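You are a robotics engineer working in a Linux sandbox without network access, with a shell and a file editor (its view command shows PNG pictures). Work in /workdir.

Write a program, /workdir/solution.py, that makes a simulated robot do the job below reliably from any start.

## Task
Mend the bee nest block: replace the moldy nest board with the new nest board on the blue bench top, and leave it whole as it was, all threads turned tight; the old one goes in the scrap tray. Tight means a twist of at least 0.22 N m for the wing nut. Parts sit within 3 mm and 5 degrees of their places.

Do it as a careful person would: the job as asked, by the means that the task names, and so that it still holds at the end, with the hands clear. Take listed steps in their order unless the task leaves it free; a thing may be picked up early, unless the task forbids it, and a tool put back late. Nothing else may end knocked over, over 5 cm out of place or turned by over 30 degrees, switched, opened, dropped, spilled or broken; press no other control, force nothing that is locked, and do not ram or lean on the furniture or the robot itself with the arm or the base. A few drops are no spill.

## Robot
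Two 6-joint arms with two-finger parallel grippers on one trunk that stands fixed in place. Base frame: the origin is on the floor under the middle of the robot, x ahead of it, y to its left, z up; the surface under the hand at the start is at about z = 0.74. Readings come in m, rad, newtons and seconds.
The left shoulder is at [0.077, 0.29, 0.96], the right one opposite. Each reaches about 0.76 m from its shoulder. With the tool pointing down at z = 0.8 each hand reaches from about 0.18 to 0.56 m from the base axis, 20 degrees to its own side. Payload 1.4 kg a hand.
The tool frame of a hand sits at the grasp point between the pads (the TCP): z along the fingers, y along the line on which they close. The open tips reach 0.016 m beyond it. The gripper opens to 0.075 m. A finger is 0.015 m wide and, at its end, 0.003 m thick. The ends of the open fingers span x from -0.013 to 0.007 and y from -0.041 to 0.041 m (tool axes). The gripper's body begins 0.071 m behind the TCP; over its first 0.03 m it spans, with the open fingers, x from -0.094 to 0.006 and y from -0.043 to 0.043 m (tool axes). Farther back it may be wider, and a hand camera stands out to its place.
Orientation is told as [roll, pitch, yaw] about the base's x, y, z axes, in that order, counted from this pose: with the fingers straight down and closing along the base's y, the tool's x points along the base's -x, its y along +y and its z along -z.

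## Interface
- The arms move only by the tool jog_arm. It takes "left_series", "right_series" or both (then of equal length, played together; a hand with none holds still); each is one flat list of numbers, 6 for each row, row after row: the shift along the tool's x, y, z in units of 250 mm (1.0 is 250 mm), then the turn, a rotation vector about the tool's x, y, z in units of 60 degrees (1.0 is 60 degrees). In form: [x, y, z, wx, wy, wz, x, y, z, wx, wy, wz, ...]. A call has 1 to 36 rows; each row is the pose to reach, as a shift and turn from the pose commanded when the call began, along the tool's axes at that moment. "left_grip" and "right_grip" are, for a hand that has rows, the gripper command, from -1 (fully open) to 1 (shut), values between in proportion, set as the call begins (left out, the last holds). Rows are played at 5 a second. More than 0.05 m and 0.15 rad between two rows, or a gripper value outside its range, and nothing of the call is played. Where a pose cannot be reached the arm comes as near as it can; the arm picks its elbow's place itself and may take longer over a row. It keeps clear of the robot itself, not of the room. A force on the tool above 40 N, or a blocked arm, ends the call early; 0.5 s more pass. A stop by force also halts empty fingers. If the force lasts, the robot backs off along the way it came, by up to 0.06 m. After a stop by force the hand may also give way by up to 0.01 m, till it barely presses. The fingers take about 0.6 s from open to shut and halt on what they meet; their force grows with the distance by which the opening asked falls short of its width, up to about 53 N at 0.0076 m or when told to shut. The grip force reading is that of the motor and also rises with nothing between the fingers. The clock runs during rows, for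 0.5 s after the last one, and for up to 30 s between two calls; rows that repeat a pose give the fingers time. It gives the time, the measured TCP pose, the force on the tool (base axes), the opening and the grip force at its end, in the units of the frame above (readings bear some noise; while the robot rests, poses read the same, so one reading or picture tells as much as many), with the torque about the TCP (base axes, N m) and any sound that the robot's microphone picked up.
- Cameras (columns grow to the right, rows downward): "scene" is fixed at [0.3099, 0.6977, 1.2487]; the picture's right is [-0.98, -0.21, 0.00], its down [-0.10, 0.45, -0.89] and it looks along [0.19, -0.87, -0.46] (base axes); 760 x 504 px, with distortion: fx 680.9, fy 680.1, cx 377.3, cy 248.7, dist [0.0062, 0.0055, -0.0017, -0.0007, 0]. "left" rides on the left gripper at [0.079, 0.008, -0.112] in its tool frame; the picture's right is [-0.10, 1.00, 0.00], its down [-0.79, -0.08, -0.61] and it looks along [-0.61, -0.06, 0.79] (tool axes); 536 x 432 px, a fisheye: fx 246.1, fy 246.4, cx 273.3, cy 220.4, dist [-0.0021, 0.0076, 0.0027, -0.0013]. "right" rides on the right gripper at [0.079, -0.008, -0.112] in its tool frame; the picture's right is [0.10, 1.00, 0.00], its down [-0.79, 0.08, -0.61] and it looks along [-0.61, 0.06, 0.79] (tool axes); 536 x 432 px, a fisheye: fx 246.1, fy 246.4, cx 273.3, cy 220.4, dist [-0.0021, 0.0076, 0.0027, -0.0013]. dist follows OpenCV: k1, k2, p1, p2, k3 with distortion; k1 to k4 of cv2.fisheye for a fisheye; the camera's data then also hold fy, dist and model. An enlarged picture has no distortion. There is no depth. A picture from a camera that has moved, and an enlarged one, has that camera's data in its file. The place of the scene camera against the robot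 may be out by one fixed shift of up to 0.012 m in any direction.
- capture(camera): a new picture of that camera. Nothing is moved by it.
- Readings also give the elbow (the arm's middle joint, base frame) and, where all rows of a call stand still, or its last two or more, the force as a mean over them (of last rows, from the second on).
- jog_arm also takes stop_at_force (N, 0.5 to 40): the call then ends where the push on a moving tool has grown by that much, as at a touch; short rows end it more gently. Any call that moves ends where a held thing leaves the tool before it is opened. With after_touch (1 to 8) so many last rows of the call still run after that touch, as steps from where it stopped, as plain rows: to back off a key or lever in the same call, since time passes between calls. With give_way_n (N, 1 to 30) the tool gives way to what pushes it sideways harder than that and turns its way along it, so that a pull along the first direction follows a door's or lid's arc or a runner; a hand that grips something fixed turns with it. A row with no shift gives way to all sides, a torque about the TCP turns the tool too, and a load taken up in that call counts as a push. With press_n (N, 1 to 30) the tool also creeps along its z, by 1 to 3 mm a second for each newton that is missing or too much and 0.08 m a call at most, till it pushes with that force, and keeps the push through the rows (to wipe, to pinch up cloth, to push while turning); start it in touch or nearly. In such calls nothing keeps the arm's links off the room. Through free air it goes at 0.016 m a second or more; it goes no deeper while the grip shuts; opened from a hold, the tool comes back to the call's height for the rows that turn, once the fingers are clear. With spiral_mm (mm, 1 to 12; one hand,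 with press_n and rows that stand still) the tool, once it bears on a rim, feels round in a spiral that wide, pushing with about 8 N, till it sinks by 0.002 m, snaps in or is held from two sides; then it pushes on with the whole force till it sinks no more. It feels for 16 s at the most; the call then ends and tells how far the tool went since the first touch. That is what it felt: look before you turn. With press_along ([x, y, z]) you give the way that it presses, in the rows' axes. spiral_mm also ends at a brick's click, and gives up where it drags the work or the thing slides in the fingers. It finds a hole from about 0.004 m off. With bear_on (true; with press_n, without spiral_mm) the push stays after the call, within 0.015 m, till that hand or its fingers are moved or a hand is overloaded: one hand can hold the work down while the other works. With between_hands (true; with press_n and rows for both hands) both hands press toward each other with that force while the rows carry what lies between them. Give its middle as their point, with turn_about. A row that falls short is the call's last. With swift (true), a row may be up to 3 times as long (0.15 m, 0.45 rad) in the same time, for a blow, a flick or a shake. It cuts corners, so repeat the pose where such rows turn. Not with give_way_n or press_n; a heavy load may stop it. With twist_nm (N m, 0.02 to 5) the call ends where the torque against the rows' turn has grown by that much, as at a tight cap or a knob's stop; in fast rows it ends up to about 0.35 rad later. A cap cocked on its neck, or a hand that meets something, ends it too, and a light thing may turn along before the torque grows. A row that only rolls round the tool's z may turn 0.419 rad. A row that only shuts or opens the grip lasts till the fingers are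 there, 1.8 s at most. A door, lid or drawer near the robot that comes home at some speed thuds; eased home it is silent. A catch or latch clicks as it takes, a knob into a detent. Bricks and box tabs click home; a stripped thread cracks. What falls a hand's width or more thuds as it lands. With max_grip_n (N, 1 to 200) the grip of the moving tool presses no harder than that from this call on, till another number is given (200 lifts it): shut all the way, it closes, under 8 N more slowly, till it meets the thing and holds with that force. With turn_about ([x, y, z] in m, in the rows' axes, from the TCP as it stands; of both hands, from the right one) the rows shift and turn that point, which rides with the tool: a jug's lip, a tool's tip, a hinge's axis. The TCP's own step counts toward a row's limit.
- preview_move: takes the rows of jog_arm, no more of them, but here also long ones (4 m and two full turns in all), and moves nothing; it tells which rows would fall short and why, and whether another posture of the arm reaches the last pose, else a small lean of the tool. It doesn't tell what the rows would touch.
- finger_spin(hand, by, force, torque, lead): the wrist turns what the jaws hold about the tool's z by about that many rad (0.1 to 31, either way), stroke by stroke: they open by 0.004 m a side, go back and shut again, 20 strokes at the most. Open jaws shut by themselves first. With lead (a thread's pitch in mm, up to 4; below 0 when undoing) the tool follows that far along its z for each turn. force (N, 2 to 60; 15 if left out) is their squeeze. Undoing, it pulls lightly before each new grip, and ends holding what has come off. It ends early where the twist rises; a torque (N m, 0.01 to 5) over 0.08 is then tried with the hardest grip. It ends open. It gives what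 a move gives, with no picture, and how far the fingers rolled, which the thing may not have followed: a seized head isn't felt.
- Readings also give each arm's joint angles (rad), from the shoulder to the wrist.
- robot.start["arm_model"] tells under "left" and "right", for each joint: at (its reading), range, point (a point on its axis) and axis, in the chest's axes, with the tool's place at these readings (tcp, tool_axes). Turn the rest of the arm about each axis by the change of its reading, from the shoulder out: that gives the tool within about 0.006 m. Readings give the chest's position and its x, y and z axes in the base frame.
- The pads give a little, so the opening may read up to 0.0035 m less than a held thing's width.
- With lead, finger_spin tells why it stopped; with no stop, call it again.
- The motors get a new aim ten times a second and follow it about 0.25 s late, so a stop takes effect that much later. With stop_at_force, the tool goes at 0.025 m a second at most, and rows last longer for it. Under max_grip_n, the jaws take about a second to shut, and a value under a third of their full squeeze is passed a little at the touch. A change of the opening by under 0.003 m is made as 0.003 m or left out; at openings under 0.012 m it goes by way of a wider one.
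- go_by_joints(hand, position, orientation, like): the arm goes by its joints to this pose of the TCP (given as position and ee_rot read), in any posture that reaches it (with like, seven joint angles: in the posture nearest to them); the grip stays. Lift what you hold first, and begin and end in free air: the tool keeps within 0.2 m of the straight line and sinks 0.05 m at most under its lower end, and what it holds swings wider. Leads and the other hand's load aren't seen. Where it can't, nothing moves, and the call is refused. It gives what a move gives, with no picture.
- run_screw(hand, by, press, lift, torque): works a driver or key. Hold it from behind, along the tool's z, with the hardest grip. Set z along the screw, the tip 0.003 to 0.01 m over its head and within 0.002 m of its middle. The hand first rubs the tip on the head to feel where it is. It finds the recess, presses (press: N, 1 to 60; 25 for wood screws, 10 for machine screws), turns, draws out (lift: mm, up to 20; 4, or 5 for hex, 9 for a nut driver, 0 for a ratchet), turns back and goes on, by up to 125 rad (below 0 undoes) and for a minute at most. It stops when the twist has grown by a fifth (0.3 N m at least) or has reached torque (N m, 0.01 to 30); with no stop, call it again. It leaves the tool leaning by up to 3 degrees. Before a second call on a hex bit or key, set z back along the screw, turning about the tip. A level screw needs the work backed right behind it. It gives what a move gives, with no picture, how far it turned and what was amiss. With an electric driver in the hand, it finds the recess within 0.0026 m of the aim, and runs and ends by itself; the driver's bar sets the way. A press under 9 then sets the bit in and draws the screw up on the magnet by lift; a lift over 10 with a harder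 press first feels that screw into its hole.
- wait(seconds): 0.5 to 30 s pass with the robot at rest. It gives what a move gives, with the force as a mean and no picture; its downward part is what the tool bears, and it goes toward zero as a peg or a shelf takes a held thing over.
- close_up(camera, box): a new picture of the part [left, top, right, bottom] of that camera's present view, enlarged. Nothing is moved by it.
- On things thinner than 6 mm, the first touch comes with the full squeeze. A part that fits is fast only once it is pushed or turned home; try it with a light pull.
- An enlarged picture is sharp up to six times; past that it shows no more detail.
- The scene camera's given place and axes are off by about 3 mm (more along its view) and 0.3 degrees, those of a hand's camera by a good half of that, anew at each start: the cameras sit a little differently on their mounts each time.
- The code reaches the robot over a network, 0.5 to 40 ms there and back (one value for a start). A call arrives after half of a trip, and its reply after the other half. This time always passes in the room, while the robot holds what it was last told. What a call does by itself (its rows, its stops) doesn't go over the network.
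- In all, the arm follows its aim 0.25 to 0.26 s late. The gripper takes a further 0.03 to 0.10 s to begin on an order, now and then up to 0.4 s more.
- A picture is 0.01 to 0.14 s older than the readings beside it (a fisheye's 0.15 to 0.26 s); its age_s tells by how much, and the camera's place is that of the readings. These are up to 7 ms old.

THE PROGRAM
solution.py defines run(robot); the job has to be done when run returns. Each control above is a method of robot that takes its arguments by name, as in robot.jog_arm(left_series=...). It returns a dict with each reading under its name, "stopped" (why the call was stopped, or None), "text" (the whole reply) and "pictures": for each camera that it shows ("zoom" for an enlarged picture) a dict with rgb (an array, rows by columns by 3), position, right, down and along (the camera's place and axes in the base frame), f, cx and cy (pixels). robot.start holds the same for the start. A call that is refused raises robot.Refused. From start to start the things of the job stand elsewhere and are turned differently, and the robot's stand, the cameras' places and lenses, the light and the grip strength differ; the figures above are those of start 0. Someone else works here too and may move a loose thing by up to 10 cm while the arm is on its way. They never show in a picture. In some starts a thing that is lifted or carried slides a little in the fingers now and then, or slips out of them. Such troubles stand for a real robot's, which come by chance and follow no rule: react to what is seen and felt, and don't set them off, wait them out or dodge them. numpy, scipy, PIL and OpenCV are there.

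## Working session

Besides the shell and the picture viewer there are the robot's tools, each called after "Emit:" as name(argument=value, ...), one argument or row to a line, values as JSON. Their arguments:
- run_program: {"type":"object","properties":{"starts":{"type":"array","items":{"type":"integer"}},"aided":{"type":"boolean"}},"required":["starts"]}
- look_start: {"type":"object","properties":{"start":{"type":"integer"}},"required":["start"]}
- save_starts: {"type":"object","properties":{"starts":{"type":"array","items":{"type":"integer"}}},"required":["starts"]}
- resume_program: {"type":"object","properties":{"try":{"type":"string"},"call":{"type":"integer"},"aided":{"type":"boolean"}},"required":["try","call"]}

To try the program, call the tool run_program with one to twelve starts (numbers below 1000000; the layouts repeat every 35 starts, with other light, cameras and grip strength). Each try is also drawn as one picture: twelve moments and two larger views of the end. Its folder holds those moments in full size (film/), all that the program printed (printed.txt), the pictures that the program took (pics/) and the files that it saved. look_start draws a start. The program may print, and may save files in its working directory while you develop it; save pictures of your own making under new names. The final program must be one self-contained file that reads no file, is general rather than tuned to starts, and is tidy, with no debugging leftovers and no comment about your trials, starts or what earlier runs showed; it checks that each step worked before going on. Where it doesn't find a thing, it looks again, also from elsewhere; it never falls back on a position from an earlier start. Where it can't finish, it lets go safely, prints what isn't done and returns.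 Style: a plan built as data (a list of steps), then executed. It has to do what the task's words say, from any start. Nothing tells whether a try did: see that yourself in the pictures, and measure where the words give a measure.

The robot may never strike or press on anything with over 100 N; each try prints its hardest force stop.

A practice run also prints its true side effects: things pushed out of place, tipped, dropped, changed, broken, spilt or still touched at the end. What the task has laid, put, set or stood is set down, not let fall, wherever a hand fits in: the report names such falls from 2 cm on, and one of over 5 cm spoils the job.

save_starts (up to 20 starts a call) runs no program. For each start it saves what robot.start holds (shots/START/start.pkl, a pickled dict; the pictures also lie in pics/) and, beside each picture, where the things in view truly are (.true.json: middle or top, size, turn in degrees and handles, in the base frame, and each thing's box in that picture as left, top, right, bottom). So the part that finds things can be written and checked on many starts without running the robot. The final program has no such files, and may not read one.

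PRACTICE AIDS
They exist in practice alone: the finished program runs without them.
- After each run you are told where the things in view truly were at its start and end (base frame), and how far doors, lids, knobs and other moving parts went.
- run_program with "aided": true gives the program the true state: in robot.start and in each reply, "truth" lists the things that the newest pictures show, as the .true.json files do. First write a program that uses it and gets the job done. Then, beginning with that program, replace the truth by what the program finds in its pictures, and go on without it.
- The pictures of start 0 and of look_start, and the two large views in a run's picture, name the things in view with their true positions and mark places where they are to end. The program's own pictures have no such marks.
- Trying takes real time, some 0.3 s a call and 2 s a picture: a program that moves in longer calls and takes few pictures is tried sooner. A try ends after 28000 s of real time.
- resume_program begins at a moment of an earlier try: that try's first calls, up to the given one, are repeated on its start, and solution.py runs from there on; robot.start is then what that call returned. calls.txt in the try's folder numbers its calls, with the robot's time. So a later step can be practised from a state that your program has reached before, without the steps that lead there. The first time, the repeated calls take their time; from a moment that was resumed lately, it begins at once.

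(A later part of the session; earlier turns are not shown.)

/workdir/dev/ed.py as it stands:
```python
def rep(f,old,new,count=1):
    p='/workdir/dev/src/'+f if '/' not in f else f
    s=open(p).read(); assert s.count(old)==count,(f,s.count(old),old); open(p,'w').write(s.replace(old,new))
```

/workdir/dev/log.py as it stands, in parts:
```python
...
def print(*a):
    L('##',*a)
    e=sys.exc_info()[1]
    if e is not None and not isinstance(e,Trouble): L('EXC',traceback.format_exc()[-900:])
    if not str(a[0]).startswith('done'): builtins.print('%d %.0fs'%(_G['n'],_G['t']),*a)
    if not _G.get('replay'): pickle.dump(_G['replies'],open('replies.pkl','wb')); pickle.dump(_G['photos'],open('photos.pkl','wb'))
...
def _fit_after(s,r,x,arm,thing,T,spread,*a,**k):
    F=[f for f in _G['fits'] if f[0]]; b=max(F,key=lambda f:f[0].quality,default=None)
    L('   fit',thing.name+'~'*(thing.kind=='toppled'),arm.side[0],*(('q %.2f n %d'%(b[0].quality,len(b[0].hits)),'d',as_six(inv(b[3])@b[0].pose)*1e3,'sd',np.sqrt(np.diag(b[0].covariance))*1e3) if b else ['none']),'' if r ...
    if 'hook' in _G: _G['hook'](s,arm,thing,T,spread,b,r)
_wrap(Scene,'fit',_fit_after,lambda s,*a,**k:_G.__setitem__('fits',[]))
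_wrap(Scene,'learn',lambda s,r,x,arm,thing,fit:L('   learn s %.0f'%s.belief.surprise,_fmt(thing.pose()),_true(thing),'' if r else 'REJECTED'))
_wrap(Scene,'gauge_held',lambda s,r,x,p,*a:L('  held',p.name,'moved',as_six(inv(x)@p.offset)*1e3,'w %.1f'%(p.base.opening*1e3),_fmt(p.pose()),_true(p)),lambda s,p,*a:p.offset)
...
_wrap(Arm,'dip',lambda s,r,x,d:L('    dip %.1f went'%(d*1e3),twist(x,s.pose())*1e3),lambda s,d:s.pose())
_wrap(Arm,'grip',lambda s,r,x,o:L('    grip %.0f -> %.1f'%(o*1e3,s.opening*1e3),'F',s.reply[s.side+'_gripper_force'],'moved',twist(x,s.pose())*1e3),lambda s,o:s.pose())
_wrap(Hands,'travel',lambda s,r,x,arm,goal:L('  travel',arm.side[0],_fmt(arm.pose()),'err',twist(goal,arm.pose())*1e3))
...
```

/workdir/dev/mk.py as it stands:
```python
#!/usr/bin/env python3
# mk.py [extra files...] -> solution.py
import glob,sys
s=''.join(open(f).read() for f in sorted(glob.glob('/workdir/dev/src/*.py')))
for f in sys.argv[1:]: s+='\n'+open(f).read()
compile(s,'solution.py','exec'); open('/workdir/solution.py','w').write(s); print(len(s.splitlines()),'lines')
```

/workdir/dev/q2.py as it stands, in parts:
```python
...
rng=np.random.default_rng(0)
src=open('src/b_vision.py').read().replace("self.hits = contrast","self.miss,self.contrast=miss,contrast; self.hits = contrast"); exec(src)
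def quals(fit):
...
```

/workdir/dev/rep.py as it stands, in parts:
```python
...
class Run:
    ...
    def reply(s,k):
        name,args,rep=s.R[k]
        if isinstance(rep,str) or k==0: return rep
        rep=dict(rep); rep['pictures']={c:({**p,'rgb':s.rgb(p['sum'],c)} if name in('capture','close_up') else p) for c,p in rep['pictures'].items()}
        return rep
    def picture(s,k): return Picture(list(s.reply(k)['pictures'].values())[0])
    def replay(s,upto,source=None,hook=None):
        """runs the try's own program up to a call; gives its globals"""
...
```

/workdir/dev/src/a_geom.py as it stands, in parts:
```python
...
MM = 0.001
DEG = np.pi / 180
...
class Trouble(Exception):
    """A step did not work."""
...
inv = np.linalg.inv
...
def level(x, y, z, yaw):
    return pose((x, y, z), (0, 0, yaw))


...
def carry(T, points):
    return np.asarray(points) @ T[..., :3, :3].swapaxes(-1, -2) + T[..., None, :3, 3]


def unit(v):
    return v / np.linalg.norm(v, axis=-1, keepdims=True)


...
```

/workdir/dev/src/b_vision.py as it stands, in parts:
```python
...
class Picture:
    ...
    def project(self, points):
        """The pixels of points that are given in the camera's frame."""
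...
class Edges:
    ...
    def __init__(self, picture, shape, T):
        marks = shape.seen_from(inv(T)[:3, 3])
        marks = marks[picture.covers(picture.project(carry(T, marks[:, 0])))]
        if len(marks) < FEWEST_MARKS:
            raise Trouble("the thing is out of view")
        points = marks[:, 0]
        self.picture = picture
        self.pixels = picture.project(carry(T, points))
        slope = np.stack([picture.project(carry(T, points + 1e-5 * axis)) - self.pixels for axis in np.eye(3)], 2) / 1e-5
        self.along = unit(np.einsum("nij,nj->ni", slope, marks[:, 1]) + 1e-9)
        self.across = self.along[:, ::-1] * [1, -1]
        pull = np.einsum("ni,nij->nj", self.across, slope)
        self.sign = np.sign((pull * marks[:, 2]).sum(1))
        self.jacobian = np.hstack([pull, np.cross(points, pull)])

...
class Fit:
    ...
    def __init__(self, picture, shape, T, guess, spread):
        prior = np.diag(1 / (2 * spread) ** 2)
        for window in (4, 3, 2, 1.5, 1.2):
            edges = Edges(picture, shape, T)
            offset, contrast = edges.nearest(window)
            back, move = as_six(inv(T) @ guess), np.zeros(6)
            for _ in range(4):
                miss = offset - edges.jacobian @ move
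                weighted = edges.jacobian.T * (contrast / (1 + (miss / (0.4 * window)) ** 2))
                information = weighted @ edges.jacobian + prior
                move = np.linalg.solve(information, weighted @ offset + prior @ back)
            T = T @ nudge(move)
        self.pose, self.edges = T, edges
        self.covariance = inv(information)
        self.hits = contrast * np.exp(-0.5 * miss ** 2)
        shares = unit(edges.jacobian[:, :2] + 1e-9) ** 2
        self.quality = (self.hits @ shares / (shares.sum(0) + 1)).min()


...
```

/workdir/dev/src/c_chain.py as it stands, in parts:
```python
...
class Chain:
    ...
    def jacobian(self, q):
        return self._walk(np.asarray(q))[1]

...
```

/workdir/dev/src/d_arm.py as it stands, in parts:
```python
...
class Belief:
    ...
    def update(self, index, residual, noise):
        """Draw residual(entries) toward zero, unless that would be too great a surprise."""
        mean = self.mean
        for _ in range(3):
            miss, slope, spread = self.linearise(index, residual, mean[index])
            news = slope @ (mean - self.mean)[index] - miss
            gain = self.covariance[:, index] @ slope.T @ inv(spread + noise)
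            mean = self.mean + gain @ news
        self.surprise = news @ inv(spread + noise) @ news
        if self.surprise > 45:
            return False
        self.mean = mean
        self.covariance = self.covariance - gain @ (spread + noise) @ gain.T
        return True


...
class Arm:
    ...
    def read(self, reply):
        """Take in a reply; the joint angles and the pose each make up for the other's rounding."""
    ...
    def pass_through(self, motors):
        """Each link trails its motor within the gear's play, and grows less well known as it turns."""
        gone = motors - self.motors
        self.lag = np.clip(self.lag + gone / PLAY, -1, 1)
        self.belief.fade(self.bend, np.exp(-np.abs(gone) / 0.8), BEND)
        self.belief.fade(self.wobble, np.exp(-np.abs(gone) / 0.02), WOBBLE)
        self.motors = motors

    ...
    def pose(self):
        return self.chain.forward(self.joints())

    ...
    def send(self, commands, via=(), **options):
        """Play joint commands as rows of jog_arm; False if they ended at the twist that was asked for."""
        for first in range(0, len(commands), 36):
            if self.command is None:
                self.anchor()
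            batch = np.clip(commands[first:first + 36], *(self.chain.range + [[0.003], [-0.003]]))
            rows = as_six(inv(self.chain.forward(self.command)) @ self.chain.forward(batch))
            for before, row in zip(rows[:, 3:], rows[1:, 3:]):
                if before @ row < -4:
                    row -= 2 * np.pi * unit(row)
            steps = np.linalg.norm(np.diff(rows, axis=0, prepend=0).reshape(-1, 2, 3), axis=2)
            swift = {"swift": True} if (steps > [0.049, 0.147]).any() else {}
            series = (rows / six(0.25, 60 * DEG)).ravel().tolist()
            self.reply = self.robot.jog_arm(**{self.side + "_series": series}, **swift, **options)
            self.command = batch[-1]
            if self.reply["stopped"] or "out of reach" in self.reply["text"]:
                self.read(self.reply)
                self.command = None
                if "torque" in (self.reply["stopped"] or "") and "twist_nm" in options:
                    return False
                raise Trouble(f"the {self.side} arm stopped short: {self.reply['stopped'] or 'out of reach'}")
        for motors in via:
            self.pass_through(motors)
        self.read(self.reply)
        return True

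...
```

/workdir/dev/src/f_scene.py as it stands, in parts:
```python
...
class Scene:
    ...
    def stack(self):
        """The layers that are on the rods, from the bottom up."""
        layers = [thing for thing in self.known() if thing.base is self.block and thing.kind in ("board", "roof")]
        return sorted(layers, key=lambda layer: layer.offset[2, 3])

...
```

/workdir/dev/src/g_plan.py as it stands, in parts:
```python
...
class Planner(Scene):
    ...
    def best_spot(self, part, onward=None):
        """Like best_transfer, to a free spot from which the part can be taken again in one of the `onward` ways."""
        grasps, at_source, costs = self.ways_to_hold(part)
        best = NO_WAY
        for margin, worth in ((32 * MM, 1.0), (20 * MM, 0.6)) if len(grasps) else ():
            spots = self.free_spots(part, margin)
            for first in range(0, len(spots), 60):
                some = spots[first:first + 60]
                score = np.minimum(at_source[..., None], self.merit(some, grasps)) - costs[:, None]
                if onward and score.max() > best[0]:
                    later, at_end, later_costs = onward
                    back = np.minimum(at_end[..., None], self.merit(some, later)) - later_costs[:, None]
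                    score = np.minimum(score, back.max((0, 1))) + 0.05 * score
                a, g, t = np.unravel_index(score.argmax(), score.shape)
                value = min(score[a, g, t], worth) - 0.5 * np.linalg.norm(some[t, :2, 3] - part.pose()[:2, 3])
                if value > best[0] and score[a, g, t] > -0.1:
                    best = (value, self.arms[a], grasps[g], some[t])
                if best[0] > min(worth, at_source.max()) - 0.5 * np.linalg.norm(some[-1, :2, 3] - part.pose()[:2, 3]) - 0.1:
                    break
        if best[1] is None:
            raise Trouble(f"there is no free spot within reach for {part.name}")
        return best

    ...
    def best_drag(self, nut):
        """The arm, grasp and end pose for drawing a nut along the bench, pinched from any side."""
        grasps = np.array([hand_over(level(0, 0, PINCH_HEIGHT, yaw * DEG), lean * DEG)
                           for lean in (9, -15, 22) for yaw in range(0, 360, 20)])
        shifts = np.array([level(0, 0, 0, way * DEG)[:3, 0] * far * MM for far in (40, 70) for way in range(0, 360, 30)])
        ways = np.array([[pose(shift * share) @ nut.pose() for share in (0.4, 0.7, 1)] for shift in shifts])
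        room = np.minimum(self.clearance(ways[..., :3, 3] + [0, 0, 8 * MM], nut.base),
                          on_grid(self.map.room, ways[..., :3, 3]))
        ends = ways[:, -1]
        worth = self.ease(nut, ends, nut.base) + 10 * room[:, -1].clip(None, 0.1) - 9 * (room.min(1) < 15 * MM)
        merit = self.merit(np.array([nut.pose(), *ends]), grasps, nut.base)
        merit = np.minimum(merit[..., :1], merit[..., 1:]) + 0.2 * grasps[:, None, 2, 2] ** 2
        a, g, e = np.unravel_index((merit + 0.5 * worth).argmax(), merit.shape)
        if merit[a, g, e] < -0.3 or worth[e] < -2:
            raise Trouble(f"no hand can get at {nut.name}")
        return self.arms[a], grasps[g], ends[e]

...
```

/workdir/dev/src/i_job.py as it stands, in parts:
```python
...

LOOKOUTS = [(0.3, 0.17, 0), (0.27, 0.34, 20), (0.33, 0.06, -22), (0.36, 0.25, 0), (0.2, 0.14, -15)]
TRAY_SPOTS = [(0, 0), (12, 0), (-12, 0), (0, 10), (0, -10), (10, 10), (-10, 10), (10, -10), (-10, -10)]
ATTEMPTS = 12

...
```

View /workdir/runs/023_start50/film.png

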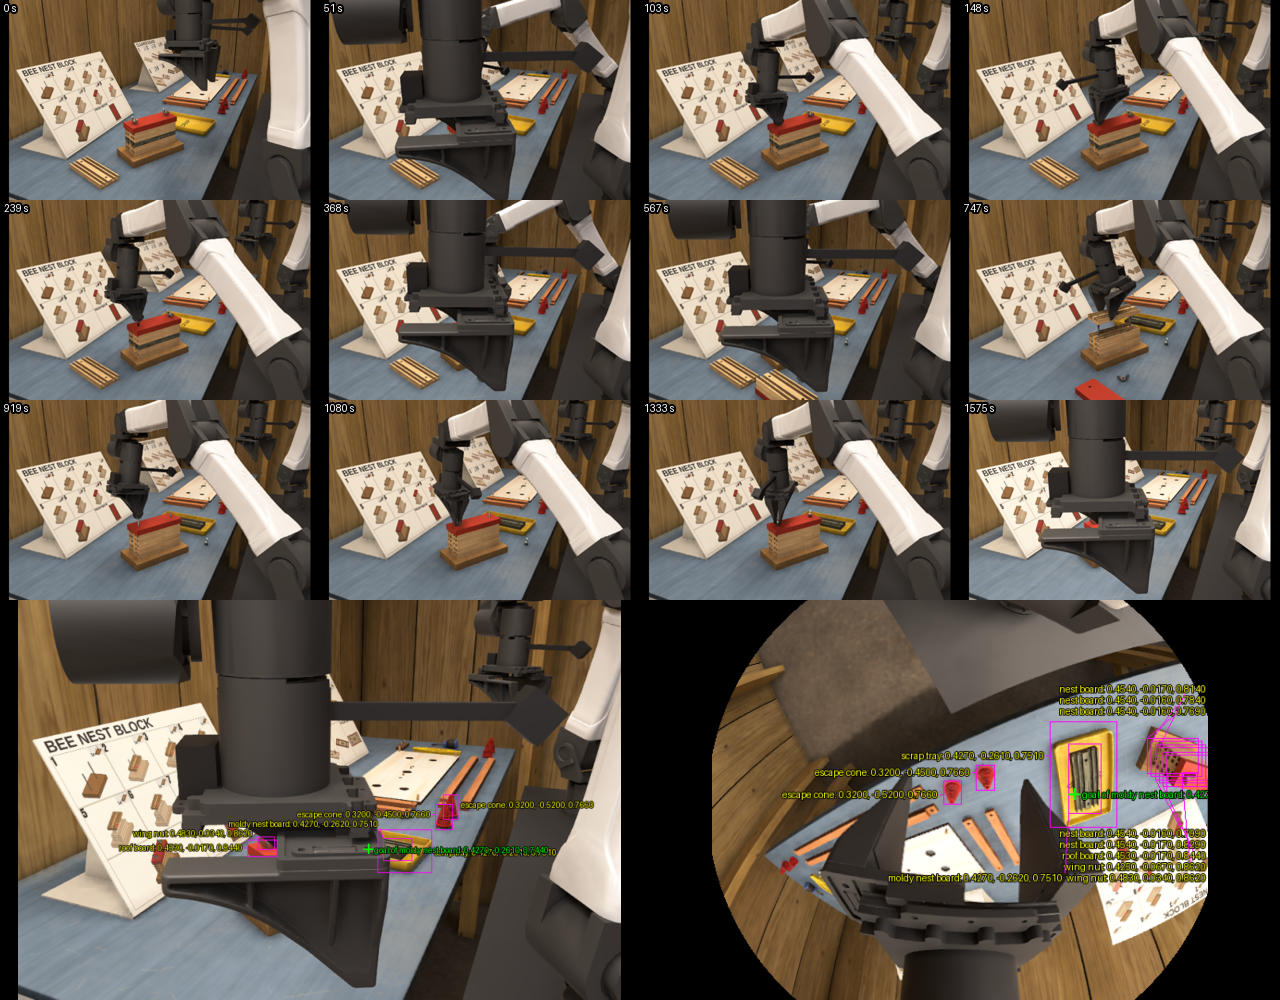

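```bash
cd /workdir/dev; cp -r src src_bak5; cat ed.py; python3 - <<'E'
from ed import rep
s=open('src/b_vision.py').read()
open('src/b_vision.py','w').write('\n'+s)
rep('b_vision.py','''        slope = np.stack([picture.project(carry(T, points + 1e-5 * axis)) - self.pixels for axis in np.eye(3)], 2) / 1e-5
''','''        moved = [picture.project(carry(T, points + 1e-5 * axis)) for axis in np.eye(3)]
        slope = np.stack(moved - self.pixels, 2) / 1e-5
''')
rep('b_vision.py','''        self.pose, self.edges = T, edges
        self.covariance = inv(information)
        self.hits = contrast * np.exp(-0.5 * miss ** 2)
        shares = unit(edges.jacobian[:, :2] + 1e-9) ** 2
        self.quality = (self.hits @ shares / (shares.sum(0) + 1)).min()
''','''        self.pose, self.covariance = T, inv(information)
        hits = contrast * np.exp(-0.5 * miss ** 2)
        shares = unit(edges.jacobian[:, :2] + 1e-9) ** 2
        self.quality = (hits @ shares / (shares.sum(0) + 1)).min()
''')
rep('d_arm.py','''        self.surprise = news @ inv(spread + noise) @ news
        if self.surprise > 45:
''','''        if news @ inv(spread + noise) @ news > 45:
''')
rep('d_arm.py','''            self.reply = self.robot.jog_arm(**{self.side + "_series": series}, **swift, **options)
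            self.command = batch[-1]
            if self.reply["stopped"] or "out of reach" in self.reply["text"]:
                self.read(self.reply)
                self.command = None
                if "torque" in (self.reply["stopped"] or "") and "twist_nm" in options:
                    return False
                raise Trouble(f"the {self.side} arm stopped short: {self.reply['stopped'] or 'out of reach'}")
        for motors in via:
            self.pass_through(motors)
        self.read(self.reply)
''','''            reply = self.robot.jog_arm(**{self.side + "_series": series}, **swift, **options)
            self.command = batch[-1]
            if reply["stopped"] or "out of reach" in reply["text"]:
                self.read(reply)
                self.command = None
                if "torque" in (reply["stopped"] or "") and "twist_nm" in options:
                    return False
                raise Trouble(f"the {self.side} arm stopped short: {reply['stopped'] or 'out of reach'}")
        for motors in via:
            self.pass_through(motors)
        self.read(reply)
''')
rep('g_plan.py','''                a, g, t = np.unravel_index(score.argmax(), score.shape)
                value = min(score[a, g, t], worth) - 0.5 * np.linalg.norm(some[t, :2, 3] - part.pose()[:2, 3])
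''','''                a, g, t = np.unravel_index(score.argmax(), score.shape)
                far = np.linalg.norm(some[:, :2, 3] - part.pose()[:2, 3], axis=1)
                value = min(score[a, g, t], worth) - 0.5 * far[t]
''')
rep('g_plan.py','''                if best[0] > min(worth, at_source.max()) - 0.5 * np.linalg.norm(some[-1, :2, 3] - part.pose()[:2, 3]) - 0.1:
''','''                if best[0] > min(worth, at_source.max()) - 0.5 * far[-1] - 0.1:
''')
rep('g_plan.py','''        shifts = np.array([level(0, 0, 0, way * DEG)[:3, 0] * far * MM for far in (40, 70) for way in range(0, 360, 30)])
''','''        shifts = [level(0, 0, 0, way * DEG)[:3, 0] * far * MM for far in (40, 70) for way in range(0, 360, 30)]
''')
rep('i_job.py','''TRAY_SPOTS = [(0, 0), (12, 0), (-12, 0), (0, 10), (0, -10), (10, 10), (-10, 10), (10, -10), (-10, -10)]
''','''TRAY_SPOTS = [(0, 0), (12, 0), (-12, 0), (0, 10), (0, -10), (10, 10), (-10, 10), (10, -10), (-10, -10)]  # mm, degrees
''')
rep('i_job.py','''(0.2, 0.14, -15)]
''','''(0.2, 0.14, -15)]  # m, m, degrees
''')
s=open('log.py').read()
s=s.replace("'q %.2f n %d'%(b[0].quality,len(b[0].hits))","'q %.2f'%b[0].quality")
s=s.replace("'   learn s %.0f'%s.belief.surprise","'   learn'")
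s=s.replace("s.reply[s.side+'_gripper_force']","_G['replies'][-1][2].get(s.side+'_gripper_force')")
open('log.py','w').write(s)
E
awk 'length>120{print FILENAME":"FNR": "length}' src/*.py; cat rep.py
```

```text
def rep(f,old,new,count=1):
    p='/workdir/dev/src/'+f if '/' not in f else f
    s=open(p).read(); assert s.count(old)==count,(f,s.count(old),old); open(p,'w').write(s.replace(old,new))
# replay helpers
import sys,os; sys.path.insert(0,'/workdir/dev')
from lib import *
import builtins
class Stop(BaseException): pass
class Run:
    def __init__(s,name):
        s.dir=f'/workdir/runs/{name}'; s.R=pickle.load(open(s.dir+'/replies.pkl','rb'))
        s.files=sorted(glob.glob(s.dir+'/pics/*.png'),key=lambda f:int(os.path.basename(f).split('_')[0]))
        s.bysum={}; s.next=0
    def rgb(s,total,cam):
        while total not in s.bysum and s.next<len(s.files):
            f=s.files[s.next]; s.next+=1; s.bysum[int(cv2.imread(f).sum(dtype=np.int64))]=f
        return cv2.imread(s.bysum[total])[...,::-1].copy()
    def reply(s,k):
        name,args,rep=s.R[k]
        if isinstance(rep,str) or k==0: return rep
        rep=dict(rep); rep['pictures']={c:({**p,'rgb':s.rgb(p['sum'],c)} if name in('capture','close_up') else p) for c,p in rep['pictures'].items()}
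        return rep
    def picture(s,k): return Picture(list(s.reply(k)['pictures'].values())[0])
    def replay(s,upto,source=None,hook=None):
        """runs the try's own program up to a call; gives its globals"""
        run=s
        class Robot:
            class Refused(Exception): pass
            start=run.R[0][2]; k=0
            def __getattr__(r,name):
                def call(**a):
                    r.k+=1
                    if r.k>upto or r.k>=len(run.R): raise Stop()
                    if run.R[r.k][0]!=name: builtins.print('diverged at',r.k,name,run.R[r.k][0]); raise Stop()
                    rep=run.reply(r.k)
                    if isinstance(rep,str): raise r.Refused(rep)
                    return rep
                return call
        G={}; exec(compile(source or open(s.dir+'/solution.py').read(),'sol','exec'),G)
        G['_G'].update(replay=True,logname='/tmp/replay_log.txt')
        if hook: hook(G)
        try: G['run'](Robot())
        except Stop: pass
        return G
```

```bash
cd /workdir/dev; python3 mk.py log.py; cat > a.py <<'E'
from rep import *
import time
r=Run('023_start67'); t=time.time()
G=r.replay(420,source=open('/workdir/solution.py').read())
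R=G['_G']['replies']; worst=0
for a,b in zip(R[1:],r.R[1:]):
    assert a[0]==b[0]
    for k in a[1]:
        if isinstance(a[1][k],list): worst=max(worst,np.abs(np.array(a[1][k])-b[1][k]).max())
print(len(R),worst,time.time()-t)
E
timeout 560 python3 a.py; python3 mk.py; grep -n -i "truth\|open(\|pickle\|start [0-9]\|trial" ../solution.py
```

```text
2129 lines
421 0 26.426586627960205
2041 lines
```

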